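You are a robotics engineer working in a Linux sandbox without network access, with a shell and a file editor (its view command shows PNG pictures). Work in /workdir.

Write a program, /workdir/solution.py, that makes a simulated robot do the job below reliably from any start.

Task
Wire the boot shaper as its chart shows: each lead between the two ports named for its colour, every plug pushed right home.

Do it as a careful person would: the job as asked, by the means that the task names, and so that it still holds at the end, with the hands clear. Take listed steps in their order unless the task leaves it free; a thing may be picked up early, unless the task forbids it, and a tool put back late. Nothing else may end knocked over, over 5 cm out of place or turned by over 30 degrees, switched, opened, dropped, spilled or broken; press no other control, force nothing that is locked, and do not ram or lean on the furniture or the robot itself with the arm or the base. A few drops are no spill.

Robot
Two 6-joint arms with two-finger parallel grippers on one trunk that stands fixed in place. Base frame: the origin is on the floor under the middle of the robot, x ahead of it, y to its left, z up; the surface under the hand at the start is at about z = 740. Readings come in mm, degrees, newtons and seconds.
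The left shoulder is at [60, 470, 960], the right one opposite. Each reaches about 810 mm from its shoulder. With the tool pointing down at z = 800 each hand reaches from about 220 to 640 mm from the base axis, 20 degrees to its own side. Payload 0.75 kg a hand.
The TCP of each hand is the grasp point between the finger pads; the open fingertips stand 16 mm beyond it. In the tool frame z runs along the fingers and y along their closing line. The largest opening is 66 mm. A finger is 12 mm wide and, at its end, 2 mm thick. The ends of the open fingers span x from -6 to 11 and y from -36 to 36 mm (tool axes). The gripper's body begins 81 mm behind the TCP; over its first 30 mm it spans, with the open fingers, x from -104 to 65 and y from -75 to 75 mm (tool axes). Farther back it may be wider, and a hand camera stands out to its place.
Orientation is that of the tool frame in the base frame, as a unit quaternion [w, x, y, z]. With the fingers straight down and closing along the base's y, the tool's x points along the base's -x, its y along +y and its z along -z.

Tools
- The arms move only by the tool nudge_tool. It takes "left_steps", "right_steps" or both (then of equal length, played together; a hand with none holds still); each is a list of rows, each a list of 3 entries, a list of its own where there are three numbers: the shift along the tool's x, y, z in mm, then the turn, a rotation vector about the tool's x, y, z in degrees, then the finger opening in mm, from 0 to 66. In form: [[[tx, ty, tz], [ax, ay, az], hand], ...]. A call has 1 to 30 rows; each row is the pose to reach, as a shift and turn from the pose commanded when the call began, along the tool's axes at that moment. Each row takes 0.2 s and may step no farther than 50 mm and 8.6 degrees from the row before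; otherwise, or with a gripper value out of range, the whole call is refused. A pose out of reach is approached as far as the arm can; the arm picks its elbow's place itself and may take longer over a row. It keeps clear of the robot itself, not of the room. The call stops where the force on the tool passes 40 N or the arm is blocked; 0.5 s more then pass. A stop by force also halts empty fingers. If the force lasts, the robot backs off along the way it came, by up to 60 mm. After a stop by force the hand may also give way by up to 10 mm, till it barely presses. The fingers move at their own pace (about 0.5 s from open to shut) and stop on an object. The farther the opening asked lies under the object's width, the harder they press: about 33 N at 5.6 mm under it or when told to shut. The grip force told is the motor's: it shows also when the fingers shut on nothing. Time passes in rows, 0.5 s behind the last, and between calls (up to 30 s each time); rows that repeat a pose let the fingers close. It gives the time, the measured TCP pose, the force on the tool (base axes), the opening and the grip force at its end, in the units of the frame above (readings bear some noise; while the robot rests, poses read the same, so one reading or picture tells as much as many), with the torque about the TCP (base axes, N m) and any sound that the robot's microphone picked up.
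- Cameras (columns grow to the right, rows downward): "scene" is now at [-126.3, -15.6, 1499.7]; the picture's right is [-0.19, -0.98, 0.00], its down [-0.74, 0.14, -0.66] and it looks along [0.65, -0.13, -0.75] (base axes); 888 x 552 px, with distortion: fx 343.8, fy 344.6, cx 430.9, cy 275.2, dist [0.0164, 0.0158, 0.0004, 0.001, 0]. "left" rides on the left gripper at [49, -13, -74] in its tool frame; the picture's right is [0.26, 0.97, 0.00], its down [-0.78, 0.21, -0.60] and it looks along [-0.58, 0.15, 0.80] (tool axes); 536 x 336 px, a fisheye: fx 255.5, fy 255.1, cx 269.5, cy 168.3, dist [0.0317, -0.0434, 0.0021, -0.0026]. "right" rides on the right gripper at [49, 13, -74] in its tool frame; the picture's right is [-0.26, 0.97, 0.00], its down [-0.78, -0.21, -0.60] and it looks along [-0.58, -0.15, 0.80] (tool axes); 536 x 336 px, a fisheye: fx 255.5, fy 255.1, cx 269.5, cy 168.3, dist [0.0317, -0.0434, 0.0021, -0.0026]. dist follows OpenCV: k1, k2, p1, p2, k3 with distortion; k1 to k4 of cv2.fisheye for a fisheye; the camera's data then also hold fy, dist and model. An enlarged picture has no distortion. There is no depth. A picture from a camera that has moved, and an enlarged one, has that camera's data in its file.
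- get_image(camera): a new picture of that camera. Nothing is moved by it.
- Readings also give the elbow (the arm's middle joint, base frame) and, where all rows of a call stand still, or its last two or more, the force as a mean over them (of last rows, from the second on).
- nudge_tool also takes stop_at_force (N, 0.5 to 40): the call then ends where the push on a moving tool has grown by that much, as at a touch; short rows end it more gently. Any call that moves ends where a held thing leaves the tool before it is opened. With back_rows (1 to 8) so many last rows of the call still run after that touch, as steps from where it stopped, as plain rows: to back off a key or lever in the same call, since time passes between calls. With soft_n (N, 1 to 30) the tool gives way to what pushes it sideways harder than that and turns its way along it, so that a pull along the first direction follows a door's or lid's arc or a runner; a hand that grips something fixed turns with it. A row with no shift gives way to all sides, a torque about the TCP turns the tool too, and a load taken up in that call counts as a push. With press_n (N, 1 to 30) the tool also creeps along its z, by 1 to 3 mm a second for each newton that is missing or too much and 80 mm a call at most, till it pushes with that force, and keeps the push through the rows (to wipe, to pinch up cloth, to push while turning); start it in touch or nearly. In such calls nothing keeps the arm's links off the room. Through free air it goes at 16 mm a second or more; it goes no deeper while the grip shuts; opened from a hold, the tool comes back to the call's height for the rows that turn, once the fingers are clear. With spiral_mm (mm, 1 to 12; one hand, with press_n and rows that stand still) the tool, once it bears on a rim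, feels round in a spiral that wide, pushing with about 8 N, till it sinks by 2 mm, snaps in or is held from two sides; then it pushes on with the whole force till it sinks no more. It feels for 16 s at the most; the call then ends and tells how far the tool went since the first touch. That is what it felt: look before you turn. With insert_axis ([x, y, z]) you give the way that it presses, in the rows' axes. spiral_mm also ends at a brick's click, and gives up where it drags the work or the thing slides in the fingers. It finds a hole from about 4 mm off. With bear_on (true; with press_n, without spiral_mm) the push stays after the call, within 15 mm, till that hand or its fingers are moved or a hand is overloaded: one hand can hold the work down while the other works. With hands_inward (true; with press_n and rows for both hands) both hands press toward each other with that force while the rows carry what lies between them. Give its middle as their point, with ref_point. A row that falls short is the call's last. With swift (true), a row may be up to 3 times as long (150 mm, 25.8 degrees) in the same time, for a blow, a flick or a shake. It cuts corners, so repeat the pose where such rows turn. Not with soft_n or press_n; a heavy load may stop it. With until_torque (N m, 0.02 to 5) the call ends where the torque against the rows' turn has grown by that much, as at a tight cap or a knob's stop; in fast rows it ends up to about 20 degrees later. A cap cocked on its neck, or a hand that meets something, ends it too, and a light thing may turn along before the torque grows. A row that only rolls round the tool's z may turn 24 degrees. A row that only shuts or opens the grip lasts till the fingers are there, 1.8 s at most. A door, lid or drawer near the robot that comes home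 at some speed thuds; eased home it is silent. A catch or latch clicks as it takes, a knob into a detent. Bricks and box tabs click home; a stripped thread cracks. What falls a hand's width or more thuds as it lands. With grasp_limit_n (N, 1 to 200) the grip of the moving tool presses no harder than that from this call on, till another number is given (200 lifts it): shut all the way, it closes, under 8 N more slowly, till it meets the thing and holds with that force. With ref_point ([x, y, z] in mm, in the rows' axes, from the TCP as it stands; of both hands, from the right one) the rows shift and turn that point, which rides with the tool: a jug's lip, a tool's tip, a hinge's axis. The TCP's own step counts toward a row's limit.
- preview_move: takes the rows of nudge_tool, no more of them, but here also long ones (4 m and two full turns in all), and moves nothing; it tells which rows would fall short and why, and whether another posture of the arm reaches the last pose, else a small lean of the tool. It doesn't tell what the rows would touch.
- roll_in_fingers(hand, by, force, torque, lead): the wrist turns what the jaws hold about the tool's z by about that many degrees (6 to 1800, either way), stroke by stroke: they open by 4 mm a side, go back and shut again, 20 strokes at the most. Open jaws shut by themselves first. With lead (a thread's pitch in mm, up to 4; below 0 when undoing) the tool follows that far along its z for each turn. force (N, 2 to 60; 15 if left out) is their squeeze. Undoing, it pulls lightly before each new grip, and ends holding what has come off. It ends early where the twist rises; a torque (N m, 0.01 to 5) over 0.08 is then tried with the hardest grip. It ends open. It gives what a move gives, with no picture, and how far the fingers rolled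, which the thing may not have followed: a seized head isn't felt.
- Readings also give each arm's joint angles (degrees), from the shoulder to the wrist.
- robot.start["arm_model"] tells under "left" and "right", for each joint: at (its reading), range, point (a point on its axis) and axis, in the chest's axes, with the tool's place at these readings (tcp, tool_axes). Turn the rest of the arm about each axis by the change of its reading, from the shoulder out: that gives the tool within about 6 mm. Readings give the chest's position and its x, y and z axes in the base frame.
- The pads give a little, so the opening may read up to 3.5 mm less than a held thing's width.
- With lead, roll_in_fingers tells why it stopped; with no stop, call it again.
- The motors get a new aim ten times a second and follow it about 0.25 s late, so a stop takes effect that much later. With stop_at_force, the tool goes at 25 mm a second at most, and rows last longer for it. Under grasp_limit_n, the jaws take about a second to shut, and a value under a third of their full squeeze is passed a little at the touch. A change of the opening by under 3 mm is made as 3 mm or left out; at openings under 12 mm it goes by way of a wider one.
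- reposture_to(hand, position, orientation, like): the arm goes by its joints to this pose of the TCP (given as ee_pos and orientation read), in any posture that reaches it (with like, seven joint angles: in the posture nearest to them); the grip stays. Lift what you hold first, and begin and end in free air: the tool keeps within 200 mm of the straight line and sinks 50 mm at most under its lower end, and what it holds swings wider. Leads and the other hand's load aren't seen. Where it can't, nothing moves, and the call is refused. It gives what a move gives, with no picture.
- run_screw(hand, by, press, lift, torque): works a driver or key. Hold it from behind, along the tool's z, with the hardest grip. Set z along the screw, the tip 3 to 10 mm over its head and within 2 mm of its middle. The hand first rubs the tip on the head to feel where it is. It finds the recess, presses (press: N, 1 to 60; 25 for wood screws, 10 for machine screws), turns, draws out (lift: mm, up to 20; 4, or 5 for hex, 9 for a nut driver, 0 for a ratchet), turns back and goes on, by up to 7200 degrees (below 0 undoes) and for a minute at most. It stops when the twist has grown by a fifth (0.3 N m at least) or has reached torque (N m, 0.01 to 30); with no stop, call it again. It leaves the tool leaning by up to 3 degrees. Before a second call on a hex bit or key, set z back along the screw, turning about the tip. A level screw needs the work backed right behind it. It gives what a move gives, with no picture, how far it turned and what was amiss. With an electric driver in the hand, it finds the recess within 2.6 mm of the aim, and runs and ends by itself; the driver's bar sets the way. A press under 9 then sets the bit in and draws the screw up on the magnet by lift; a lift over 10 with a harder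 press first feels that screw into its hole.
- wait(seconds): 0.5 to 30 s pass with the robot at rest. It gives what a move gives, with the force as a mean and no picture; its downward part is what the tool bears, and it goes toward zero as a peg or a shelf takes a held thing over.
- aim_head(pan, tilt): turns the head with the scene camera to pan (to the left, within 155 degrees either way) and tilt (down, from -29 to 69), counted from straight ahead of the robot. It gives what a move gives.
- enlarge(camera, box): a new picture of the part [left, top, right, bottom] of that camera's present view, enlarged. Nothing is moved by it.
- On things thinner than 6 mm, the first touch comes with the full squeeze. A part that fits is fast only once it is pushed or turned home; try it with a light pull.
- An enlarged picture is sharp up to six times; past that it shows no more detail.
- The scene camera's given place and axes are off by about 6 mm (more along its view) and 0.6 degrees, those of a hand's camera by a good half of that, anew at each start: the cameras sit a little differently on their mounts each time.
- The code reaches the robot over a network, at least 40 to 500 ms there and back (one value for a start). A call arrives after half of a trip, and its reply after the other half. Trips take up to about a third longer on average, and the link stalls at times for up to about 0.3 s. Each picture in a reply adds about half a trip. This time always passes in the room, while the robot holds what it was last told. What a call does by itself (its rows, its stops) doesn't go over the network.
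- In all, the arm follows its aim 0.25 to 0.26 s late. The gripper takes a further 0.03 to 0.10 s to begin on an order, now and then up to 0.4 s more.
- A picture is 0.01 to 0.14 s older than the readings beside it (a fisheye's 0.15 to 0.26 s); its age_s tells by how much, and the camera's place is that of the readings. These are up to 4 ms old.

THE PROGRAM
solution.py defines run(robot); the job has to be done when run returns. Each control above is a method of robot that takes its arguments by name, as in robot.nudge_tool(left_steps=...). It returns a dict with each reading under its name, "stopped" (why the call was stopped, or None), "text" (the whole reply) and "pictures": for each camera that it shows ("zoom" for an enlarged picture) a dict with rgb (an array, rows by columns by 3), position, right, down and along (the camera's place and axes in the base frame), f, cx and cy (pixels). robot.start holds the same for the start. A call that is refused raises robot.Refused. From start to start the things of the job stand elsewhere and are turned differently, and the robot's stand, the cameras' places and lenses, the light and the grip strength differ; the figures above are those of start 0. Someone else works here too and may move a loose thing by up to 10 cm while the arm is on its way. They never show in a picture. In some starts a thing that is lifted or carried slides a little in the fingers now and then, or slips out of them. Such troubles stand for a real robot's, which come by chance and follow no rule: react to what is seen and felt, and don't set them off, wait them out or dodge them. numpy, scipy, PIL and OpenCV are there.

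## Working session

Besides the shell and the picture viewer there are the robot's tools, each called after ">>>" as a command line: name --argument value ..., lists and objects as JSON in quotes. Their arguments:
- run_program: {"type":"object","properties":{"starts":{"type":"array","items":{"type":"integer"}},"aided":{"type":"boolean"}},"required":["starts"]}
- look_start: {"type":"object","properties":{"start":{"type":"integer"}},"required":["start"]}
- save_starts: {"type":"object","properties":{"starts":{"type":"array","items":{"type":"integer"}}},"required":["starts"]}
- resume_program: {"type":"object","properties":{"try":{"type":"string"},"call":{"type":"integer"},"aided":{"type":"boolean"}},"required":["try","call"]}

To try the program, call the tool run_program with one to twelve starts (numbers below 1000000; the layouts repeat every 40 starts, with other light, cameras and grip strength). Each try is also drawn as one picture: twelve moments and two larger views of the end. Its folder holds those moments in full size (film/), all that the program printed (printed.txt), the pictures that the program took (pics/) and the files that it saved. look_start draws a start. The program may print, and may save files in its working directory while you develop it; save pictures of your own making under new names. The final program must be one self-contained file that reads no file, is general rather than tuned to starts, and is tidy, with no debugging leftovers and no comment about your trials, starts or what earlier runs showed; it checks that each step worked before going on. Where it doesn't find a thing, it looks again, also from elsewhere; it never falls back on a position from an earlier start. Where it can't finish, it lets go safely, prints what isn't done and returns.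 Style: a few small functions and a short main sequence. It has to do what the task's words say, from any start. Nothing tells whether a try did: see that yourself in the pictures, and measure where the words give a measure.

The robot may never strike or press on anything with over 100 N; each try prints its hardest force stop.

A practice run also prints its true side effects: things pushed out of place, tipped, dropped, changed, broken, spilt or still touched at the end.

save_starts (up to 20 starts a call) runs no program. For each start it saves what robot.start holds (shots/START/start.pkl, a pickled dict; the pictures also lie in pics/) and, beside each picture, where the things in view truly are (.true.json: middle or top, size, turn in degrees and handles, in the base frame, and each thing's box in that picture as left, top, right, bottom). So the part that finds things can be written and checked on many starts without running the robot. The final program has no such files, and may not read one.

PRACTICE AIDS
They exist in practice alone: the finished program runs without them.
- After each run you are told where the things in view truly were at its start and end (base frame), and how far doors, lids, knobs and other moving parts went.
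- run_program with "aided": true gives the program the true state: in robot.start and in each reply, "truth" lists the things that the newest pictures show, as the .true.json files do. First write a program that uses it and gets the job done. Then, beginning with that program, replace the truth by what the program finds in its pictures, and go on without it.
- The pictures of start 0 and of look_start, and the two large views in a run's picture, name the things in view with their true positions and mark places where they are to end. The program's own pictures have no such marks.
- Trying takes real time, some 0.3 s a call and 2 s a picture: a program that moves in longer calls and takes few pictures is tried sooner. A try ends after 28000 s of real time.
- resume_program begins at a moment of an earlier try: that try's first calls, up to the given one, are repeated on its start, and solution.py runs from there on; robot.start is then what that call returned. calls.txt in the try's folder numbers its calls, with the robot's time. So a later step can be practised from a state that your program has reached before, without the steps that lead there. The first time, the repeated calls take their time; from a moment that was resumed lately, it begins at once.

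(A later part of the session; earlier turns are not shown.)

```bash
cd /workdir; cat src/70*
```

```text
# ---------------------------------------------------------------- handling a plug

SWAYS = ((0, 0), (0, 0), (7, 0), (-7, 0), (0, 7), (0, -7))
FORCES = (21, 25, 29, 32, 32)
GIVE = 0.15  # mm to a newton that the arm bends without its readings showing it
SHOULDER_GRIP = (-26.5, 0, 0)
LOOSE = 4  # N: a squeeze that lets a plug swivel between the fingers


def find_plug(arm, colour, guess):
    """The lying plug as the hand's camera shows it round about guess, or None. It may stand on its pin's tip."""
    view = arm.look()
    ray = unit(guess.p - view.pose.p)
    ways = ((8, 0, 0), (0, 0, 0), (-8, 0, 0), (-2, 45, 0), (-8, 0, 20), (-14, 0, 42))
    guesses = [pose @ Pose(R=turn((roll, pitch, 0)))
               for depth, roll, pitch in ways for pose in swung(guess.shifted(depth * ray))]
    pose, rating = sight(view, colour, guesses, arm.fingers(), (3, 2, 4, 7, 6, 4))
    return level(pose) if rating @ WEIGHTS > 2.2 and angle(level(pose).R[:, 0], guess.R[:, 0]) < 30 else None


def find_cable(cell, arm, colour, guess):
    """The piece of cable nearest to guess that the hand's camera shows, or None."""
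    view, grid = arm.look(), plane(guess.p[:2] - 70, guess.p[:2] + 70, guess.p[2])
    pieces = [Pose(piece.p, axes(piece.R[:, 0] * np.sign(piece.R[:, 0] @ guess.R[:, 0]), UP))
              for piece in cable_poses(grid[cell.trace(view, grid, arm.fingers())[colour] > 0])]
    return cheapest((distance(piece.p, guess.p) + angle(piece.R[:, 0], guess.R[:, 0]) / 2, piece) for piece in pieces
                    if angle(piece.R[:, 0], guess.R[:, 0]) < 35)[1]


def locate(cell, arm, move, guess):
    """The move's target as the hand's camera shows it."""
    colour = move.grasp.colour
    seen = find_cable(cell, arm, colour, guess) if move.by_cable else find_plug(arm, colour, guess)
    if seen is None or distance(seen.p, move.target.p) > 50:
        cell.misses.append((colour, move.target))
        raise Trouble("it is not where it was seen")
    return seen


def pick(cell, arm, move):
    """Closes in on the move's target under the hand's camera and takes it. Returns how far off it lay."""
    arm.opening = move.grasp.opening
    cell.travel(arm, move.target @ move.grasp.tool @ Pose((0, 0, -BACK)))
    seen = locate(cell, arm, move, move.target)
    grasp = adjusted(cell, arm.hand, move.target, move.grasp, seen)
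    arm.opening = grasp.opening
    arm.glide((seen @ grasp.tool @ Pose((0, 0, -25))).shifted(10 * UP), step=15)
    seen = locate(cell, arm, move, seen)
    cell.shifts.append(cell.shift + seen.p - move.target.p)
    arm.glide((seen @ grasp.tool).shifted(10 * UP), step=10, free=False)
    arm.touch_down(seen @ grasp.tool)
    arm.grip(0)
    if arm.gap > 1.38 * WIDTH[grasp.colour] or arm.gap < 2 and grasp.rear in (BODY, NECK) and not move.by_cable:
        raise Trouble(f"the fingers closed to {arm.gap} mm")
    return (seen.p - move.target.p) * (1, 1, 0)


def lift(arm):
    arm.glide((arm.pose @ Pose((0, 0, -20))).shifted(25 * UP))


def set_down(cell, arm, spot):
    """Carries what the hand holds to this tool pose and presses it on the bench, held so loosely that it lies flat."""
    rise = spot.R[:, 2] / spot.R[2, 2]
    cell.travel(arm, spot.shifted(18 * rise + 27 * UP), load=np.array([0, 0, 45]))
    arm.glide(spot.shifted(18 * rise))
    arm.grip(0, LOOSE)
    arm.touch_down(spot, rise)


def let_go(arm, colour):
    """Opens the fingers and draws them off along their length."""
    arm.grip(min(max(arm.gap + 4, WIDTH[colour] + 13), 66))
    arm.glide(arm.pose @ Pose((0, 0, -55)), step=12, free=False)


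def find_port(view, port, guess):
    """The port's disc in the hand's picture, told from its neighbours by the pattern of all ports; None if in doubt."""
    names, place, matches = sorted(PORTS, key=lambda name: name != port), Pose((*PORTS[port], DECK)), []
    for y in range(-56, 57, 28):
        rig, contrasts = match_rig(view, guess.shifted((0, y, 0)) @ place.inv, (15, 12, 10, 2, 2, 3), names)
        disc = rig @ place
        matches.append(((distance(disc.p, guess.p) / 45) ** 2 - np.tanh(2 * contrasts).sum(), disc, contrasts[0]))
    cost, disc, contrast = cheapest(matches)
    rival = cheapest(match for match in matches if distance(match[1].p, disc.p) > 35)[0]
    return disc if contrast > 0.3 and rival > cost + 0.8 else None


def follow_disc(view, guess, spread, hiding, afield):
    """The disc's pose and the share of its rim that is seen. Where that is small it may be sought farther afield."""
    spread, ray = (spread, spread, spread, 2.5, 2.5, 0.1), unit(guess.p - view.pose.p)
    fits = [fit(view, DISC, guess, spread, hiding)]
    if afield and fits[0][1] < 0.9:
        radius = int(12 * view.f[0] / np.linalg.norm(guess.p - view.pose.p))
        starts = seek(view, DISC, [guess.shifted(depth * ray) for depth in range(-30, 31, 6)], hiding, radius)
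        fits += [fit(view, DISC, start, spread, hiding) for start in starts[:3]]
    pose, shares = max(fits, key=lambda found: found[1][0] - np.linalg.norm(found[0].p - guess.p) / 200)
    return pose, shares[0]


class Insertion:
    """A plug in the fingers and the port that it goes into, both as the hand's camera last showed them."""

    def __init__(self, cell, arm, colour, port):
        self.cell, self.arm, self.colour, self.port, self.pin = cell, arm, colour, port, PIN[colour]
        self.held, self.disc = Grasp(colour).tool.inv, cell.expect(arm, port)
        self.standing = self.azimuth = self.proud = self.error = None
        self.done = False

    def tool(self, gap):
        """The tool's pose that holds the plug upright over its hole, this far from home."""
        return upright(self.disc, self.azimuth, gap) @ self.held.inv

    def offset(self, x):
        """Where this point of the plug's axis is, from the middle of the disc."""
        return self.disc.inv(self.arm.pose(self.held((x, 0, 0))))

    def gap(self):
        return self.offset(HALF_BODY)[2]

    def check_grip(self):
        if self.arm.gap < 4.3:
            raise Trouble("the plug slipped out of the fingers")

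    def see_hold(self):
        """Finds how the plug lies in the fingers, and tells whether it can go into the port like that."""
        self.check_grip()
        arm = self.arm
        guesses = [arm.pose @ self.held @ Pose((-d, 0, d), about(1, pitch))
                   for d in (-6, 0, 6, 12) for pitch in range(-24, 25, 12)]
        pose, rating = sight(arm.look(), self.colour, guesses, arm.fingers(), (3, 1.5, 3, 3, 6, 2))
        self.held = arm.pose.inv @ pose
        along, _, above = self.held.inv(PAD)
        square = rating @ WEIGHTS > 2.2 and arm.gap < WIDTH[self.colour] + 0.8
        return square and 33 < angle(self.held.R[:, 0], UP) < 72 and along < 8 and -10 < above < 7.5

    def look(self, spread=1.2, box=(150, 0, 390, 260), afield=False):
        """Follows the disc and the plug, which has stayed either in the fingers or in the hole, in a new picture."""
        arm, shape, free = self.arm, plug_shape(self.colour), self.gap() > self.pin
        view, side, plug = arm.look(box), spread if arm.opening else 0.7, arm.pose @ self.held
        hiding = arm.fingers() + [plug(part) for part, _ in shape]
        self.disc, share = follow_disc(view, self.disc, spread + 2, hiding, afield)
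        fits = [fit(view, shape, guess, (spread, side, spread, 1, 2 * spread, 1.5 * side), arm.fingers(),
                    keep=lambda points: self.disc.inv(guess(points))[:, 2] > 1)
                for guess in [plug] + ([] if free else [self.disc @ self.standing])]
        plug, shares = max(fits, key=lambda found: found[1] @ WEIGHTS)
        self.held, self.standing = arm.pose.inv @ plug, self.disc.inv @ plug
        crossing = np.linalg.pinv(np.column_stack([plug.R[:, 0], view.pose.p - self.disc.p])) @ (view.pose.p - plug.p)
        self.proud = max(self.gap(), crossing[0] - HALF_BODY)
        if shares[0] < 0.4 or share < 0.5 and free:
            raise Trouble("the plug or the port is not to be seen")
        return view

    def crossed(self, view):
        """Whether the picture shows another lead's cable on the disc."""
        probes = self.disc(rings(5, 8, 11))
        return any(colour_count(view, probes, colour) > 10 for colour in SPANNED if colour != self.colour)

    def wound(self, view):
        """Whether the picture shows the lead's own cable across the root of the pin."""
        plug = self.arm.pose @ self.held
        body = hull(view, plug(plug_shape(self.colour)[0][0]))[1]
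        probes = plug([(x, y, 0) for x in range(16, 27) for y in range(-4, 5, 2)])
        clear = [outside(body, uv, 3) for uv in view.project(probes)]
        return self.colour in SPANNED and sum(clear) > 9 and colour_count(view, probes[clear], self.colour) > 9

    def approach(self):
        """Carries the plug to just over its port."""
        arm, cell = self.arm, self.cell
        self.azimuth = stance(cell, arm.hand, self.port, self.held)[1]
        if self.azimuth is None:
            raise Trouble("the hand cannot get at the port")
        outward = np.sign(PORTS[self.port][1]) or np.sign(SHOULDERS[arm.hand][1])
        lookout = upright(self.disc, self.azimuth) @ Grasp(self.colour, 44).tool @ Pose((22, 0, -110))
        for side in (35, -25, 70):
            cell.travel(arm, lookout @ Pose((0, side * outward, 0)), load=self.held((HALF_BODY + self.pin, 0, 0)))
            self.check_grip()
            if disc := find_port(arm.look(None), self.port, self.disc):
                break
        else:
            raise Trouble(f"{self.port} cannot be told from its neighbours")
        self.disc, self.error = disc, disc.p - cell.port(self.port).p
        wound = self.wound(self.look(2.5, (110, 0, 430, 260), afield=True))
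        arm.glide(self.tool(self.pin + 14).shifted(-10 * heading(self.azimuth)))
        view = self.look(1.5, afield=True)
        if wound and self.wound(view):
            raise Trouble("the cable has wound round the pin")
        if self.crossed(view):
            self.sweep()

    def align(self, ahead):
        """Brings the pin's tip just over the hole, or this far beyond it."""
        shift = ahead * heading(self.azimuth)
        for _ in range(4):
            self.arm.glide(self.tool(self.pin + 3).shifted(shift), step=5)
            self.check_grip()
            self.look()
            if np.linalg.norm((self.offset(HALF_BODY + self.pin) - shift @ self.disc.R)[:2]) < 1.3:
                break
        return shift

    def enter(self):
        """Puts the pin into the hole, trying a little nearer and farther where it lands on the rim."""
        for ahead in (0, 0, 1.2, -1.2, 2.2, -2.2):
            shift = self.align(ahead)
            tool = self.tool(self.pin - 8).shifted(shift)
            self.arm.glide(tool, step=2, free=False)
            for force in (6, 14):
                self.arm.push(tool, -force * UP)
                self.look(2)
                if self.gap() < self.pin - 5 or self.arm.snapped:
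                    return True
                if self.gap() > self.pin - 2:
                    break
        return False

    def sliding(self, since):
        """Whether the fingers have slid along the plug since they held it so, or would meet the deck too soon."""
        tips = self.disc.inv(self.tool(0)(np.vstack([part for part, _ in finger_shape(self.arm.gap)])))
        return tips[:, 2].min() < 1 or (self.held.inv(PAD) - since.inv(PAD))[0] > 7

    def home(self):
        """A plug that pinches a cable may snap, too, but stands proud. A black one is hard to tell from its disc."""
        return self.arm.snapped and self.proud < (2.7 if self.colour == "black" else 1.5)

    def press(self, entry, force, sway=(0, 0)):
        """Pushes the plug down its hole from where the tool entered it."""
        arm, down = self.arm, -self.disc.R[:, 2]
        depth = (arm.pose.p - entry.p) @ down + max(self.gap() - self.pin / 3, 0) + GIVE * force
        arm.push(entry.shifted(depth * down), np.r_[sway, 0] + force * down)
        if arm.snapped:
            arm.relax()
            self.standing = Pose(HALF_BODY * UP, self.standing.R)
        self.look(2)

    def seat(self):
        """Sways the plug under a light push until it slides, then pushes harder and harder until it is home."""
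        entry, held = self.arm.pose, self.held
        for sway in SWAYS:
            self.press(entry, 15, sway)
            if self.sliding(held) or self.gap() < 0.3 * self.pin + 1:
                entry = self.arm.pose if any(sway) else entry
                break
        for force in FORCES:
            if self.home() or self.sliding(held) or self.gap() > self.pin:
                break
            self.press(entry, force)
        self.arm.relax()

    def take_neck(self):
        """Leaves the plug standing in its hole and takes it by the neck, so that the fingers bear on its shoulders."""
        arm, R = self.arm, self.tool(0).R
        arm.grip(WIDTH[self.colour] + 12)
        for _ in range(4):
            arm.glide(Pose((self.disc @ self.standing)(SHOULDER_GRIP) - R @ PAD, R), step=5)
            self.held = arm.pose.inv @ self.disc @ self.standing
            self.look(2.5)
            if np.abs(self.held.inv(PAD) - SHOULDER_GRIP).max() < 1.8:
                break
        arm.grip(0)
        self.look(2.5)

    def draw_out(self):
        """Pulls the plug straight up, harder and harder, and tells whether it came out of its hole."""
        for force, sway in zip((12, 21, 25, *[29] * 15), SWAYS * 3):
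            if self.gap() < 0.6 * self.pin:
                self.arm.push(self.arm.pose, np.r_[sway, force], ease=False)
                self.arm.relax()
                if self.gap() < self.pin + 8:
                    self.look(2.5)
        if self.gap() < 0.6 * self.pin:
            return False
        self.arm.glide(self.tool(self.pin + 8), step=5, free=False)
        self.arm.snapped = False
        self.look(2)
        return True

    def sweep(self):
        """Circles the pin's tip outward over the disc, to push off a cable that lies there."""
        self.align(0)
        spiral = [self.tool(self.pin).shifted(min(4 + a / 25, 24) * heading(a)) for a in range(0, 900, 30)]
        self.arm.follow([self.arm.solve(pose) for pose in spiral + [self.tool(self.pin + 12)]], free=False)
        self.look(2.5)

    def drive_home(self):
        """Enters the plug and seats it. If it jams it is taken by the neck; if it stops just short, tried anew."""
        for again in (False, True, True, True):
            if self.gap() < self.pin - 2 and (self.gap() > 4 or not self.draw_out()):
                self.take_neck()
            else:
                if again:
                    self.sweep()
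                if not self.enter():
                    continue
            self.seat()
            if self.home():
                self.done = True
                return
        if not self.arm.snapped:
            self.draw_out()
        raise Trouble(f"the plug did not go right home in {self.port}")

    def unplug(self):
        """Takes the plug where it was left and draws it out. If it won't come it is pushed home again."""
        arm, self.held = self.arm, Grasp(self.colour, rear=0).tool.inv
        arm.opening, arm.snapped = WIDTH[self.colour] + 16, True
        self.cell.travel(arm, self.tool(0) @ Pose((0, 0, -BACK)))
        arm.glide(self.tool(0), step=8, free=False)
        arm.grip(0)
        self.check_grip()
        self.look(2.5)
        self.done = False
        if not self.draw_out():
            self.drive_home()
            raise Trouble(f"the plug will not come out of {self.port}")

    def run(self):
        """A plug that has snapped in, or that will not come out again, is left in its port."""
        self.arm.snapped = False
        self.approach()
        try:
            self.drive_home()
        finally:
            if not self.arm.snapped:
                self.arm.glide(self.tool(self.pin + 20), step=5, free=False)
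            if self.arm.snapped or self.gap() < 0.6 * self.pin:
                self.cell.filled[self.port] = self
                let_go(self.arm, self.colour)
```

```bash
cd /workdir; cat src/90*; cat src/40*
```

```text
# ---------------------------------------------------------------- the job

MOST_MOVES, MOST_SETBACKS = 60, 6


def next_lead(cell):
    """The lead to work on: one side after the other, what lies on top first, the switch's lead last; trouble waits."""

    def rank(colour):
        side = [other for other in CHART if other == colour or SPANNED.get(colour) in CHART[other]]
        above = [other for other in SPANNED if cell.open_ports(other)]
        covers = [(other, lead) for other, lead in product(above, side)
                  if other != lead and lies_over(cell.cables[other], cell.cables[lead])]
        return (cell.tries[colour] // 7 + 2 * (colour not in SPANNED),
                sum(len(cell.open_ports(lead)) for lead in side), len(cell.open_ports(colour)),
                sum(other not in side for other, _ in covers), sum(lead == colour for _, lead in covers))

    return min((colour for colour in CHART if cell.due_ports(colour)), key=rank)


def pins(cell, upper, lower):
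    """Whether a loose lead lies over another, or has been drawn off it only as far as a plug's neck."""
    cable = cell.bench(BENCH)[cell.cables[upper] > 0]
    necks = [plug((-20, 0, 0)) for plug in cell.loose[lower] if cell.clearings[upper]]
    caught = any(distance(point, neck) < 8 for point, neck in product(cable, necks))
    return cell.anchor(upper) is None and (caught or lies_over(cell.cables[upper], cell.cables[lower]))


def in_the_way(cell, colour):
    """The lead to be moved before this one, or None: one that lies on top of it, else one that covers its port."""
    uppers, turns = (["black"], 2) if cell.anchor(colour) is None else (CHART, 4)
    for upper in uppers:
        if upper != colour and cell.clearings[upper] < turns and pins(cell, upper, colour):
            return upper
    covers = [cell.covered.get(port) for port in cell.due_ports(colour)]
    return covers[0] if covers and all(covers) else None


def choose_move(cell, colour, pinned):
    """The next move for this lead, from the head's pictures or else from the hands'."""
    cell.confirm(colour)
    plan = Plan(cell, colour, pinned)
    if not cell.loose[colour] and (cell.tries[colour] % 3 != 1 or not plan.tug()):
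        cell.search(colour)
    if move := plan.plug_move() or plan.tug():
        return move
    cell.setbacks[colour] += 2
    raise Trouble(f"no way to take the {colour} lead")


def carry_out(cell, arm, move):
    colour = move.grasp.colour
    spot = (move.spot or move.target @ move.grasp.tool).shifted(pick(cell, arm, move))
    if not move.port:
        lift(arm)
        set_down(cell, arm, spot)
        return let_go(arm, colour)
    for flatten in (move.spot is not None, True):
        if flatten:
            lift(arm)
            set_down(cell, arm, spot)
            arm.grip(0)
        lift(arm)
        insertion = Insertion(cell, arm, colour, move.port)
        if insertion.see_hold():
            return insertion.run()
    cell.bad_spots.append(spot.p)
    raise Trouble("the plug lies askew in the fingers")


def recover(cell, arm, move):
    """Lays down what the hand still holds in the air, and clears the hand."""
    try:
        if arm.opening == 0 and arm.gap > 2 and arm.pose.p[2] > move.target.p[2] + 30:
            set_down(cell, arm, move.spot or move.target @ move.grasp.tool)
    finally:
        let_go(arm, move.grasp.colour)


def start_over(cell, colour):
    """Unplugs a lead whose free end cannot be got at, and lays it out in the open."""
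    plug = next(plug for plug in cell.filled.values() if plug.colour == colour)
    cell.setbacks[colour] = 0
    try:
        plug.unplug()
        del cell.filled[plug.port]
        set_down(cell, plug.arm, Plan(cell, colour).retreat(plug.arm.hand, plug.port))
    finally:
        let_go(plug.arm, colour)


def advance(cell):
    """Takes one lead a step on, or moves another out of its way."""
    lead = next_lead(cell)
    colour = in_the_way(cell, lead) or lead
    free = cell.anchor(colour) is None
    cell.clearings[colour] += colour != lead
    cell.tries[colour] += 1
    if free:
        cell.setbacks[colour] = 0
    elif cell.setbacks[colour] >= MOST_SETBACKS:
        return start_over(cell, colour)
    move = choose_move(cell, colour, lead if free and colour != lead else None)
    try:
        carry_out(cell, cell.arms[move.hand], move)
    except (Trouble, cell.robot.Refused):
        cell.setbacks[colour] += 1
        recover(cell, cell.arms[move.hand], move)
        raise
    finally:
        cell.taken.append(move.target @ move.grasp.tool)


def attempt(step, cell):
    """Runs a step and tells whether it worked."""
    try:
        step(cell)
    except (Trouble, cell.robot.Refused) as trouble:
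        print(f"A step failed: {trouble}")
        return False
    return True


def run(robot):
    cell = Cell(robot)
    if any(attempt(Cell.prepare, cell) for _ in range(2)):
        for _ in range(MOST_MOVES):
            if not any(attempt(Cell.survey, cell) for _ in range(4)) or len(cell.filled) == len(PORTS):
                break
            attempt(advance, cell)
    attempt(Cell.clear, cell)
    for colour, ports in CHART.items():
        for port in ports:
            if port not in cell.filled or not cell.filled[port].done:
                print(f"Not done: the {colour} lead is not home in {port}.")


# ---------------------------------------------------------------- the arms

SHOULDERS = {"left": np.array([60.0, 470.0, 960.0]), "right": np.array([60.0, -470.0, 960.0])}
UPPER_ARM, FOREARM, HAND_LENGTH = np.array([59.55, 0.0, 300.0]), 300.0, 199.8
JOINT_RANGES = np.array([(-170, 170), (-95, 66), (25, 160), (-168, 168), (14, 118), (-168, 168)])
JOINT_PLAY = np.array([0.14, 1.1, 0.35, 0.12, 0.2, 0.12])
JOINT_STIFFNESS = np.array([3.0, 3.3, 6.5, 1.3, 2.2, 1.0])  # N m to a degree


def forward(hand, q):
    upper = about(2, q[0]) @ about(1, q[1])
    fore = upper @ about(1, q[2] - 90)
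    R = fore @ about(0, q[3]) @ about(1, q[4]) @ about(0, q[5]) @ about(1, 90)
    return Pose(SHOULDERS[hand] + upper @ UPPER_ARM + FOREARM * fore[:, 0] + HAND_LENGTH * R[:, 2], R)


def inverse(hand, pose):
    """Joint angles for a tool pose, elbow up and wrist bent one way; None out of reach."""
    x, y, z = pose.p - HAND_LENGTH * pose.R[:, 2] - SHOULDERS[hand]
    out, upper = np.hypot(x, y), np.linalg.norm(UPPER_ARM)
    span = np.hypot(out, z)
    cosine = (upper ** 2 + span ** 2 - FOREARM ** 2) / (2 * upper * span)
    if abs(cosine) > 1:
        return None
    lean = np.arctan2(out, z) - np.arccos(cosine)
    waist, shoulder, fore = np.degrees([np.arctan2(y, x), lean - np.arctan2(UPPER_ARM[0], UPPER_ARM[2]),
                                        np.arctan2(out - upper * np.sin(lean), z - upper * np.cos(lean))])
    M = (about(2, waist) @ about(1, fore - 90)).T @ pose.R @ about(1, -90)
    wrist = np.arctan2(M[1, 0], -M[2, 0]), np.arccos(np.clip(M[0, 0], -1, 1)), np.arctan2(M[0, 1], M[0, 2])
    return np.r_[waist, shoulder, fore - shoulder, np.degrees(wrist)]


def between(a, b, t):
    return Pose(a.p + t * (b.p - a.p), a.R @ turn(t * turn_vector(a.R.T @ b.R)))


def rows_between(hand, a, b, step):
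    """Joint angles from a to b, so close that the tool goes at most step mm and 8 degrees each time."""
    for count in range(1, 400):
        rows = np.linspace(a, b, count + 1)
        poses = (forward(hand, q) for q in rows)
        if all(np.linalg.norm(n.p - m.p) < step and np.trace(m.R.T @ n.R) > 2.981 for m, n in pairwise(poses)):
            break
    return list(rows[1:])


def levers(hand, q):
    """How far the TCP goes for a degree of each joint."""
    return np.array([forward(hand, q + 0.01 * e).p - forward(hand, q).p for e in np.eye(6)]) * 100


def reach(hand, q, point):
    """These joint angles with the wrist's kept and the others changed to bring the TCP to the point."""
    for _ in range(4):
        J = levers(hand, q)[:3]
        q = q + np.r_[np.linalg.solve(J @ J.T + 0.3 * np.eye(3), J @ (point - forward(hand, q).p)), 0, 0, 0]
        q = np.clip(q, *JOINT_RANGES.T)
    return q


def route_over(hand, a, b, height):
    """Joint angles that lift the TCP to this height, take it straight across as the wrist turns, and lower it."""
    start, end = forward(hand, a).p, forward(hand, b).p
    knots = np.array([(*start, 0), (*start[:2], max(start[2], height), 0),
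                      (*end[:2], max(end[2], height), 1), (*end, 1)])
    scale = np.r_[np.full(3, 1 / 25), np.abs(b - a).max() / 6]
    rows = np.vstack([np.linspace(m, n, int(np.linalg.norm((n - m) * scale) + 1.99))[1:] for m, n in pairwise(knots)])
    return [reach(hand, a + row[3] * (b - a), row[:3]) for row in rows[:-1]] + [b]


class Trouble(Exception):
    """A step did not work."""


class Arm:
    """One arm. Its joints sag and trail their commands, so each move leads them by what was last seen of that."""

    def __init__(self, robot, hand):
        self.robot, self.hand, self.snapped = robot, hand, False
        self.read(robot.start)
        self.aim, self.opening = self.joints, 66.0
        self.sag, self.camera_error = np.zeros(6), np.zeros(3)

    def read(self, reply):
        w, x, y, z = reply[self.hand + "_orientation"]
        self.pose = Pose(reply[self.hand + "_ee_pos"], Rotation.from_quat([x, y, z, w]).as_matrix())
        self.joints = inverse(self.hand, self.pose)
        self.gap = reply[self.hand + "_finger_gap"]
        self.reply = self.listen(reply)

    def listen(self, reply):
        """A plug snaps as it goes home and pops as it leaves."""
        snap, pop = (reply["text"].rfind(sound) for sound in ("snap", "pop"))
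        self.snapped = snap > pop or snap == pop and self.snapped
        return reply

    def solve(self, pose):
        joints = inverse(self.hand, pose)
        if joints is None:
            raise Trouble(f"out of the {self.hand} arm's reach")
        return joints

    def command(self, aims, step=40.0, **options):
        """Plays joint commands in rows of at most step mm. False if a call was stopped."""
        rows = [row for a, b in zip([self.aim, *aims], aims) for row in rows_between(self.hand, a, b, step)]
        rows += rows[-1:] * 2
        for first in range(0, len(rows), 30):
            origin = forward(self.hand, self.aim).inv
            poses = [origin @ forward(self.hand, q) for q in rows[first:first + 30]]
            steps = [[pose.p.tolist(), turn_vector(pose.R).tolist(), float(self.opening)] for pose in poses]
            self.read(self.robot.nudge_tool(**{self.hand + "_steps": steps}, **options))
            if self.reply["stopped"]:
                self.aim = self.joints + self.sag
                return False
            self.aim = rows[first:first + 30][-1]
        return True

    def follow(self, route, step=40.0, free=True):
        """Moves through these joint angles. In free air it must get there; otherwise it may end at a touch."""
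        aims, play = [], np.clip(self.aim - self.joints - self.sag, -1.5 * JOINT_PLAY - 0.1, 1.5 * JOINT_PLAY + 0.1)
        for last, q in pairwise([self.joints, *route]):
            moving = np.abs(q - last) > 0.06
            play = np.where(moving, np.sign(q - last) * JOINT_PLAY, play)
            aims.append(q + self.sag + play)
        through = self.command(aims, step)
        if free:
            if not through or np.linalg.norm(self.pose.p - forward(self.hand, route[-1]).p) > 35:
                raise Trouble(f"the {self.hand} arm was held up")
            if "out of reach" not in self.reply["text"] and np.abs(route[-1] - self.joints).max() < 4:
                self.sag = np.clip(self.sag + 0.7 * moving * (route[-1] - self.joints), -2.5, 2.5)

    def glide(self, goal, step=20.0, free=True):
        """Moves the tool straight to goal."""
        change = self.pose.inv @ goal
        count = int(max(np.linalg.norm(change.p) / step, np.linalg.norm(turn_vector(change.R)) / 5)) + 1
        self.follow([self.solve(between(self.pose, goal, t)) for t in np.linspace(0, 1, count + 1)[1:]], free=free)

    def touch_down(self, pose, rise=UP):
        """Lowers the tool along this line to the pose and on, step by step, till the bench holds it; then eases off."""
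        self.glide(pose.shifted(rise), step=5, free=False)
        for _ in range(7):
            last, aim = self.pose, self.aim
            if not self.command([aim + self.solve(last.shifted(-5 * rise)) - self.joints]):
                break
            if last.p[2] - self.pose.p[2] < 2.3 or self.reply[self.hand + "_contact_force"][2] > 20:
                self.command([aim])
                break

    def relax(self):
        """Stops bearing on what the tool touches."""
        self.command([self.joints + self.sag])

    def push(self, pose, force, ease=True):
        """Bears for a second on what is at this pose, leading each joint by what it yields under the force."""
        rest = self.solve(pose)
        torques = np.degrees(levers(self.hand, rest) @ force) / 1000
        lead = torques / JOINT_STIFFNESS + JOINT_PLAY * np.tanh(3 * torques)
        self.command([rest + self.sag + lead] * 5 + [rest + self.sag] * ease, step=15.0)

    def settle(self, pose):
        """Commands the pose outright, which is close by, so that the command is known again."""
        like = self.reply[self.hand + "_joint angles"]
        orientation = np.roll(Rotation.from_matrix(pose.R).as_quat(), 1).tolist()
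        self.read(self.robot.reposture_to(hand=self.hand, position=pose.p.tolist(), orientation=orientation, like=like))
        self.aim = self.solve(pose)

    def grip(self, opening, squeeze=200):
        self.opening = opening
        if not self.command([self.aim], grasp_limit_n=squeeze):
            self.command([self.aim])

    def look(self, box=(150, 0, 390, 260)):
        """This part of the hand camera's view, enlarged; without a box, all of it."""
        reply = self.robot.enlarge(camera=self.hand, box=list(box)) if box else self.robot.get_image(camera=self.hand)
        return View(self.listen(reply)["pictures"]["zoom" if box else self.hand], -self.pose.R @ self.camera_error)

    def fingers(self, length=50.0):
        return [self.pose(part) for part, _ in finger_shape(self.gap, length)]

    def calibrate(self):
        """Finds how the camera sits, from where it shows the open fingertips."""
        view, shape = self.look((70, 0, 470, 250)), finger_shape(self.gap)
        guesses = [self.pose @ Pose(shift) for shift in (np.zeros(3), *4 * np.eye(3), *-4 * np.eye(3))]
        tries = [fit(view, shape, guess, (3, 3, 3, 0.3, 0.3, 0.3), keep=lambda points: points[:, 2] > -12)
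                 for guess in guesses]
        self.camera_error = self.pose.inv(max(tries, key=lambda found: found[1].sum())[0].p)
```

```bash
cd /workdir; cat dev/t75.py; cat src/10*; cat src/30*
```

```text
# own cable near the port, before entering and after seating
exec(open('/workdir/dev/replay.py').read())
from multiprocessing import Pool
def feats(d,n):
    v,fits=loadr(f'{d}/{n}'); col=glob.glob(f'{d}/{n}_*.vw')[0].split('_')[-2]
    D=[f for f in fits if len(f[4])==1]; H=[f for f in fits if len(f[4])==3]
    disc=max(D,key=lambda f:f[4][0]); plug=max(H,key=lambda f:f[4]@WEIGHTS)[3]
    body=hull(v,plug(plug_shape(col)[0][0]))[1]; out=[]
    for radii in ((4,7),(10,13),(16,19)):
        pr=disc[3](rings(*radii)); clear=np.array([outside(body,uv,4) for uv in v.project(pr)])
        out.append(int(colour_count(v,pr[clear],col)) if clear.sum()>1 else 0)
    pr=plug([(x,y,0) for x in range(16,27) for y in range(-4,5,2)]); clear=np.array([outside(body,uv,3) for uv in v.project(pr)])
    out.append(int(colour_count(v,pr[clear],col)) if clear.sum()>1 else 0)
    return out,int(disc[4][0]*100)
def job(d):
    rows=[]; looks=[]; cur=None
    for l in open(d+'/log.txt'):
        if ' SURVEY ' in l: col=l.split()[3]
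        if ' port v' in l: looks=[]; cur=dict(run=d[5:8]+'/'+d.split('start')[1],col=col,port=re.search(r'port v\d+ ([A-Z ]+) off',l).group(1),pre=None,ev='')
        m=re.search(r'look (v\d+).* gap (-?[\d.]+)(?: pr (-?[\d.]+))?',l)
        if m: looks.append((m.group(1),float(m.group(2)),float(m.group(3) or m.group(2))))
        if cur is None or col=='black': continue
        if ' push ' in l and cur['pre'] is None and looks: cur['v']=looks[-1][0]; cur['pre']=feats(d,looks[-1][0]); cur['first']=feats(d,looks[1][0])
        for k in ('DRAWN','SWEEP','NECK','WOUND'):
            if k in l: cur['ev']+=k[0]
        if ('INSERTED' in l or 'RECOVER' in l) and cur['pre']:
            cur['end']='INSERTED' in l; cur['pr']=looks[-1][2]; cur['post']=feats(d,looks[-1][0]); cur['vl']=looks[-1][0]
            zs=[int(z) for z in re.findall(r', (\d+)\]t',l) if int(z)>780]; cur['z']=max(zs)-(789 if PIN[col]>20 else 797) if zs else None
            rows.append(cur); cur=None
    return rows
if __name__=='__main__':
    ds=[d for d in sorted(glob.glob('runs/029_*')+glob.glob('runs/03[02369]_*')+glob.glob('runs/04*')) if glob.glob(d+'/log.txt')]
    rows=sum(Pool(2).map(job,ds,1),[]); pickle.dump(rows,open('tmp/own.pkl','wb')); print(len(rows))
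    for r in rows:
        if sum(r['pre'][0][:2])+r['pre'][0][3]>3 or 'D' in r['ev'] or (r['z'] or 0)>1 or r['pr']>1.1:
            print(r['run'],r['v'],r['col'][:3],r['port'][-9:],'first',r['first'],'pre',r['pre'],'post',r['post'],r['ev'],r['end'],'pr',r['pr'],'z',r['z'])
"""Wires the boot shaper: five leads, ten plugs, each pushed home in the port that the chart names.

Lengths are in mm. The rig's frame has its origin on the bench under the controller's START port.
A plug's frame has its origin in the middle of its body, x along the pin and z out of its upper face.
"""
from collections import Counter, namedtuple
from functools import cache, cached_property
from itertools import pairwise, product

import cv2
import numpy as np
from scipy import ndimage
from scipy.spatial.transform import Rotation

BENCH = 740.0
DECK = 43.0
UP = np.array([0.0, 0.0, 1.0])
HANDS = ("left", "right")

PORTS = {"LEFT FORM HEAT": (-3, 293), "LEFT FORM PROBE": (-3, 237), "HEAT L": (0, 113), "PROBE L": (0, 56.5),
         "START": (0, 0), "PROBE R": (0, -56.5), "HEAT R": (0, -113), "RIGHT FORM PROBE": (-3, -237),
         "RIGHT FORM HEAT": (-3, -293), "START SWITCH OUT": (-190, 0)}
CHART = {"red": ("LEFT FORM HEAT", "HEAT L"), "blue": ("RIGHT FORM HEAT", "HEAT R"),
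         "yellow": ("RIGHT FORM PROBE", "PROBE R"), "green": ("LEFT FORM PROBE", "PROBE L"),
         "black": ("START SWITCH OUT", "START")}
SPANNED = {"red": "LEFT FORM PROBE", "green": "HEAT L", "blue": "RIGHT FORM PROBE", "yellow": "HEAT R"}
WIDTH = {"red": 15.0, "blue": 15.0, "green": 12.0, "yellow": 12.0, "black": 12.0}
PIN = {"red": 30.0, "blue": 30.0, "green": 14.0, "yellow": 14.0, "black": 14.0}
HALF_BODY = 14.0
DISC_RADIUS = 12.5
SPAN = 320.0  # from plug to plug of a stretched lead

# The rig's solid parts as (x from, x to, y from, y to, height): controller, its display, the chart, the switch and
# its button; then on either side a form's base, its boot, the end of the bench where other things are kept, and
# the tabs by which the boxes are screwed down.
SOLIDS = [(-37, 85, -145, 145, 41), (60, 90, -145, 145, 90), (165, 300, -215, 215, 330), (-280, -169, -30, 30, 41),
          (-266, -224, -21, 21, 68)]
SOLIDS += [(x0, x1, *sorted((side * y0, side * y1)), top) for side in (-1, 1)
           for x0, x1, y0, y1, top in ((-41, 149, 204, 325, 41), (62, 155, 205, 420, 245), (-400, 300, 600, 900, 130),
                                       (10, 37, 145, 172, 6), (42, 67, 186, 355, 6), (-243, -218, 30, 54, 6))]
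BUTTON = (-245, 0, 62)
PLATFORM_EDGE, PLATFORM_TOP = 190.0, 845.0


# ---------------------------------------------------------------- geometry

def unit(v):
    return np.asarray(v, float) / max(np.linalg.norm(v), 1e-9)


def turn(vector):
    """Rotation matrix of a rotation vector in degrees."""
    return Rotation.from_rotvec(np.asarray(vector, float), degrees=True).as_matrix()


def about(axis, degrees):
    """Rotation matrix of a turn about x, y or z."""
    c, s, R = np.cos(np.radians(degrees)), np.sin(np.radians(degrees)), np.eye(3)
    i, j = (axis + 1) % 3, (axis + 2) % 3
    R[i, i], R[i, j], R[j, i], R[j, j] = c, -s, s, c
    return R


def turn_vector(R):
    return Rotation.from_matrix(R).as_rotvec(degrees=True)


def angle(a, b):
    return np.degrees(np.arccos(np.clip(unit(a) @ unit(b), -1, 1)))


def distance(a, b):
    """On the level."""
    return np.hypot(*(a - b)[:2])


def heading(degrees):
    return np.array([np.cos(np.radians(degrees)), np.sin(np.radians(degrees)), 0.0])


def axes(x, z):
    """The frame with this x axis whose z axis comes nearest to z."""
    x = unit(x)
    y = unit(np.cross(z, x))
    return np.column_stack([x, y, np.cross(x, y)])


class Pose:
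    def __init__(self, p=(0, 0, 0), R=np.eye(3)):
        self.p, self.R = np.array(p, float), np.array(R, float)

    def __call__(self, points):
        return self.p + np.asarray(points, float) @ self.R.T

    def __matmul__(self, other):
        return Pose(self(other.p), self.R @ other.R)

    @property
    def inv(self):
        return Pose(-self.p @ self.R, self.R.T)

    def shifted(self, by):
        return Pose(self.p + by, self.R)


def level(pose):
    """The pose of a plug laid flat."""
    return Pose(pose.p, axes(pose.R[:, 0] * [1, 1, 0], UP))


def clearance(points, boxes):
    """How far each point stays outside all boxes, which are given as pairs of corners."""
    points = np.asarray(points)[..., None, :]
    return np.maximum(boxes[:, 0] - points, points - boxes[:, 1]).max(-1).min(-1)


# ---------------------------------------------------------------- finding the rig, the plugs and the cables

WEIGHTS = np.array([2, 1, 1])


def match_rig(view, guess, spread, ports, samples=20000):
    """Searches round guess for the rig's pose that lays these ports on dark discs.

    Returns the pose and each disc's contrast. The search turns the rig about the first port.
    """
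    grey = np.log(ndimage.gaussian_filter(view.rgb.mean(2), 0.7) + 8)
    middles = np.array([(*PORTS[name], DECK) for name in ports])
    probes = np.array([radius * heading(a) for radius in (8, 17) for a in range(0, 360, 60)])
    points = (middles[:, None] - middles[0] + probes).reshape(-1, 3)
    pivot, random = guess @ Pose(middles[0]), np.random.default_rng(0)
    states = random.normal(size=(samples, 6))
    for stir in (0.15, 0.08, 0.04, 0.02, 0.0):
        steps = states * spread
        uv = view.project(pivot(steps[:, None, :3] + points @ turn(steps[:, 3:]).transpose(0, 2, 1)))
        seen = ndimage.map_coordinates(grey, [uv[..., 1], uv[..., 0]], order=1, mode="nearest")
        inner, outer = np.moveaxis(np.sort(seen.reshape(len(states), -1, 2, 6)), 2, 0)
        contrast = (outer[..., 1:4].mean(-1) - inner[..., 3:].mean(-1)) * (outer[..., 1] > inner[..., 4])
        contrast *= view.shows(uv).reshape(len(states), -1, 12).all(-1)
        best = np.argsort(0.02 * (states ** 2).sum(1) - np.tanh(2 * contrast).sum(1))[:100]
        found = moved(pivot, steps[best[0]]) @ Pose(-middles[0]), contrast[best[0]]
        states = np.vstack([states[best], np.repeat(states[best], 30, 0) + stir * random.normal(size=(3000, 6))])
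    return found


def strength(rgb, colour):
    """How plainly each pixel has this colour, whatever the light."""
    top = rgb.max(-1) + 20
    return -0.6 * np.log(top) - np.ptp(rgb, axis=-1) / top if colour == "black" else tint(rgb, colour) / top


def colour_count(view, points, colour):
    """How many of these points the picture shows in this colour."""
    return (strength(view.sample(view.project(points).reshape(1, -1, 2)), colour) > 0.15).sum()


def rings(*radii):
    """Points round the middle of a port, at the height of a cable that lies there."""
    return np.array([radius * heading(a) + 2 * UP for radius in radii for a in range(0, 360, 10)])


def plane(low, high, z):
    """A level grid of points, a millimetre apart, with x down its rows."""
    x, y = np.meshgrid(np.arange(low[0], high[0]), np.arange(low[1], high[1]), indexing="ij")
    return np.dstack([x, y, np.full(x.shape, z)])


def top_view(view, grid):
    return ndimage.gaussian_filter(view.sample(view.project(grid)), (1, 1, 0))


def spot_plugs(view, colour, grid):
    """Scores and poses of what looks like a plug of this colour lying in the grid's plane, the likeliest first."""
    rgb = top_view(view, grid)
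    paint, dark = strength(rgb, colour), strength(rgb, "black")
    paint = np.maximum(paint - np.median(paint), 0)
    if colour == "black":
        paint = np.clip(3 * paint - 0.25, 0, 0.7)
    core = cv2.erode(paint, cv2.getStructuringElement(cv2.MORPH_ELLIPSE, (8, 8)))
    core = ndimage.gaussian_filter(core - ndimage.grey_opening(core, 27), 2.5)
    peaks = np.argwhere((core == ndimage.maximum_filter(core, 15)) & (core > 0.06))
    shifts = np.array(list(product(range(-6, 7, 2), repeat=2)))
    turns = np.array([turn(UP * a)[:2, :2].T for a in range(0, 360, 6)])
    flank, spots = WIDTH[colour] / 2 + 7, []

    def probe(image, xs, ys):
        at = (peak + shifts)[:, None, None] + np.array(list(product(xs, ys)), float) @ turns
        return ndimage.map_coordinates(image, np.moveaxis(at, -1, 0), order=1, mode="nearest")

    for peak in peaks:
        body = probe(paint, (-10, -4, 4, 10), (-3.5, 0, 3.5))
        sides = [np.median(probe(paint, (-12, 0, 12), (s * flank,)), -1) for s in (-1, 1)]
        ground = (sides[0] + sides[1] + probe(paint, (21,), (-5, 5)).mean(-1)) / 3
        relief = probe(dark, (-18, -21), (0,)).mean(-1) - probe(dark, (18, 21), (-2, 2)).mean(-1)
        cable = probe(paint, (-29,), (-4, -2, 0, 2, 4)).max(-1) - probe(paint, (31,), (-4, -2, 0, 2, 4)).max(-1)
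        score = ((body.mean(-1) + body.min(-1)) / 2 - ground) * (1 + np.clip(relief, -0.3, 0.3) + cable)
        i, j = np.unravel_index(score.argmax(), score.shape)
        spots.append((score[i, j], Pose(grid[0, 0] + (*(peak + shifts[i]), 0), turn(UP * 6 * j))))
    spots = sorted((spot for spot in spots if spot[0] > 0.15), key=lambda spot: -spot[0])
    return [(score, pose) for k, (score, pose) in enumerate(spots)
            if all(distance(pose.p, other.p) > (30 if score < 0.6 * better else 16) for better, other in spots[:k])]


def seek(view, shape, guesses, hiding, radius):
    """Slides the shape's outline at each guess over the picture; returns the poses that match, the best first."""
    rgb = cv2.pyrDown(view.rgb)
    clear = np.ones(rgb.shape[:2], np.float32)
    for part in hiding:
        cv2.fillConvexPoly(clear, (hull(view, part)[1] / 2).astype(np.int32), 0)
    fields = []
    for _, colour in shape:
        paint = strength(rgb, colour or "black")
        paint = paint - ndimage.gaussian_filter(paint, 3)
        fall = -ndimage.gaussian_filter(paint, 1, (0, 1)) - 1j * ndimage.gaussian_filter(paint, 1, (1, 0))
        fall *= cv2.erode(clear, np.ones((5, 5))) / (np.abs(fall) + 0.02)
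        fields.append(np.pad(fall if colour else fall ** 2, radius))
    found = []
    for guess in guesses:
        points, normals, parts = outline(view, shape, guess)
        score = np.zeros((2 * radius + 1, 2 * radius + 1))
        for (u, v), normal, k in zip((view.project(guess(points)) / 2).astype(int), normals @ (1, -1j), parts):
            window = fields[k][v:v + 2 * radius + 1, u:u + 2 * radius + 1]
            score += (window * normal).real if shape[k][1] else 0.7 * (window * normal ** 2).real
        shift = 2 * (np.array(np.unravel_index(score.argmax(), score.shape))[::-1] - radius)
        depth = view.pose.inv(guess.p)[2]
        found.append((score.max(), guess.shifted(view.pose.R[:, :2] @ (shift * depth / view.f))))
    return [pose for _, pose in sorted(found, key=lambda match: -match[0])]


def likeness(view, colour, pose, hiding=()):
    """How well the body and the strain relief stand out, and how plainly the cable leaves at the back."""
    points, normals, parts = outline(view, plug_shape(colour), pose, hiding)
    step = 1.2 * view.f[0] / np.linalg.norm(pose.p - view.pose.p)
    if (parts == 0).sum() < 20:
        return np.zeros(3)
    rgb = view.sample(view.project(pose(points))[:, None] + step * np.array([[-1], [1]]) * normals[:, None])
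    body, relief = (part_mean(np.tanh(np.maximum(-np.diff(strength(rgb, name)), 0) / 0.12), parts, k)
                    for k, name in ((0, colour), (2, "black")))
    probes = np.array([(19, 0, 1), (21, 0, 1), (23, 0, 1), *((32, y, 0) for y in range(-4, 5, 2))])
    ends = view.sample(view.project(pose([probes * (-1, 1, 1), probes])))
    back, front = strength(ends[:, :3], "black").mean(1) + strength(ends[:, 3:], colour).max(1)
    return np.array([body, relief, np.tanh((back - front) / 0.5)])


def sight(view, colour, guesses, hiding=(), spread=None):
    """The pose and likeness of the plug that the picture shows round about one of the guesses.

    With a spread it is looked for farther afield, and its pose is fitted.
    """
    shape = plug_shape(colour)
    starts = seek(view, shape, guesses, hiding, 45 if spread else 22)
    fits = [fit(view, shape, start, spread, hiding) for start in starts[:4]] if spread else product(starts, [0])
    rated = [(pose, likeness(view, colour, pose, hiding), shares) for pose, shares in fits]
    return max(rated, key=lambda found: (found[1] + found[2]) @ WEIGHTS)[:2]


def swung(pose):
    """The pose of a plug on the bench, turned a little either way."""
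    return [Pose(pose.p, about(2, yaw) @ pose.R) for yaw in range(-18, 19, 6)]


def cable_maps(rgb, bare, least_black):
    """For each colour, a top view with the stretches of its cable numbered. Black counts on the bare bench only."""
    paints = np.array([strength(rgb, colour) for colour in CHART])
    paints = np.maximum(paints - np.median(paints, (1, 2), keepdims=True), 0)
    maps = {}
    for colour, paint in zip(CHART, paints):
        ridge = paint - ndimage.grey_opening(paint, 11)
        cable = (ridge > 0.11) & (paint == paints.max(0)) & (paint > 0.55 * ndimage.maximum_filter(paints.max(0), 7))
        cable &= bare if colour == "black" else paint > 0.66 * ndimage.maximum_filter(paint * cable, 15)
        stretches = ndimage.label(cable, np.ones((3, 3)))[0]
        sizes = np.bincount(stretches.ravel())[stretches]
        maps[colour] = np.where(sizes > (least_black if colour == "black" else 60), stretches, 0)
    return maps


def lies_over(upper, lower):
    """Whether one cable runs through a break in the other."""
    broken = ndimage.maximum_filter(lower, 19) > ndimage.minimum_filter(np.where(lower, lower, lower.max()), 19)
    return (broken & (upper > 0)).sum() > 20


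def cable_poses(points):
    """Poses along the fairly straight parts of a cable, which is given as points."""
    poses = []
    for point in points[::7]:
        near = points[np.linalg.norm(points - point, axis=1) < 12]
        if len(near) > 40 and all(np.linalg.norm(point - pose.p) > 10 for pose in poses):
            variances, ways = np.linalg.eigh(np.cov(near.T))
            if variances[2] > 9 * variances[1]:
                poses.append(Pose(near.mean(0), axes(ways[:, 2], UP)))
    return poses
```

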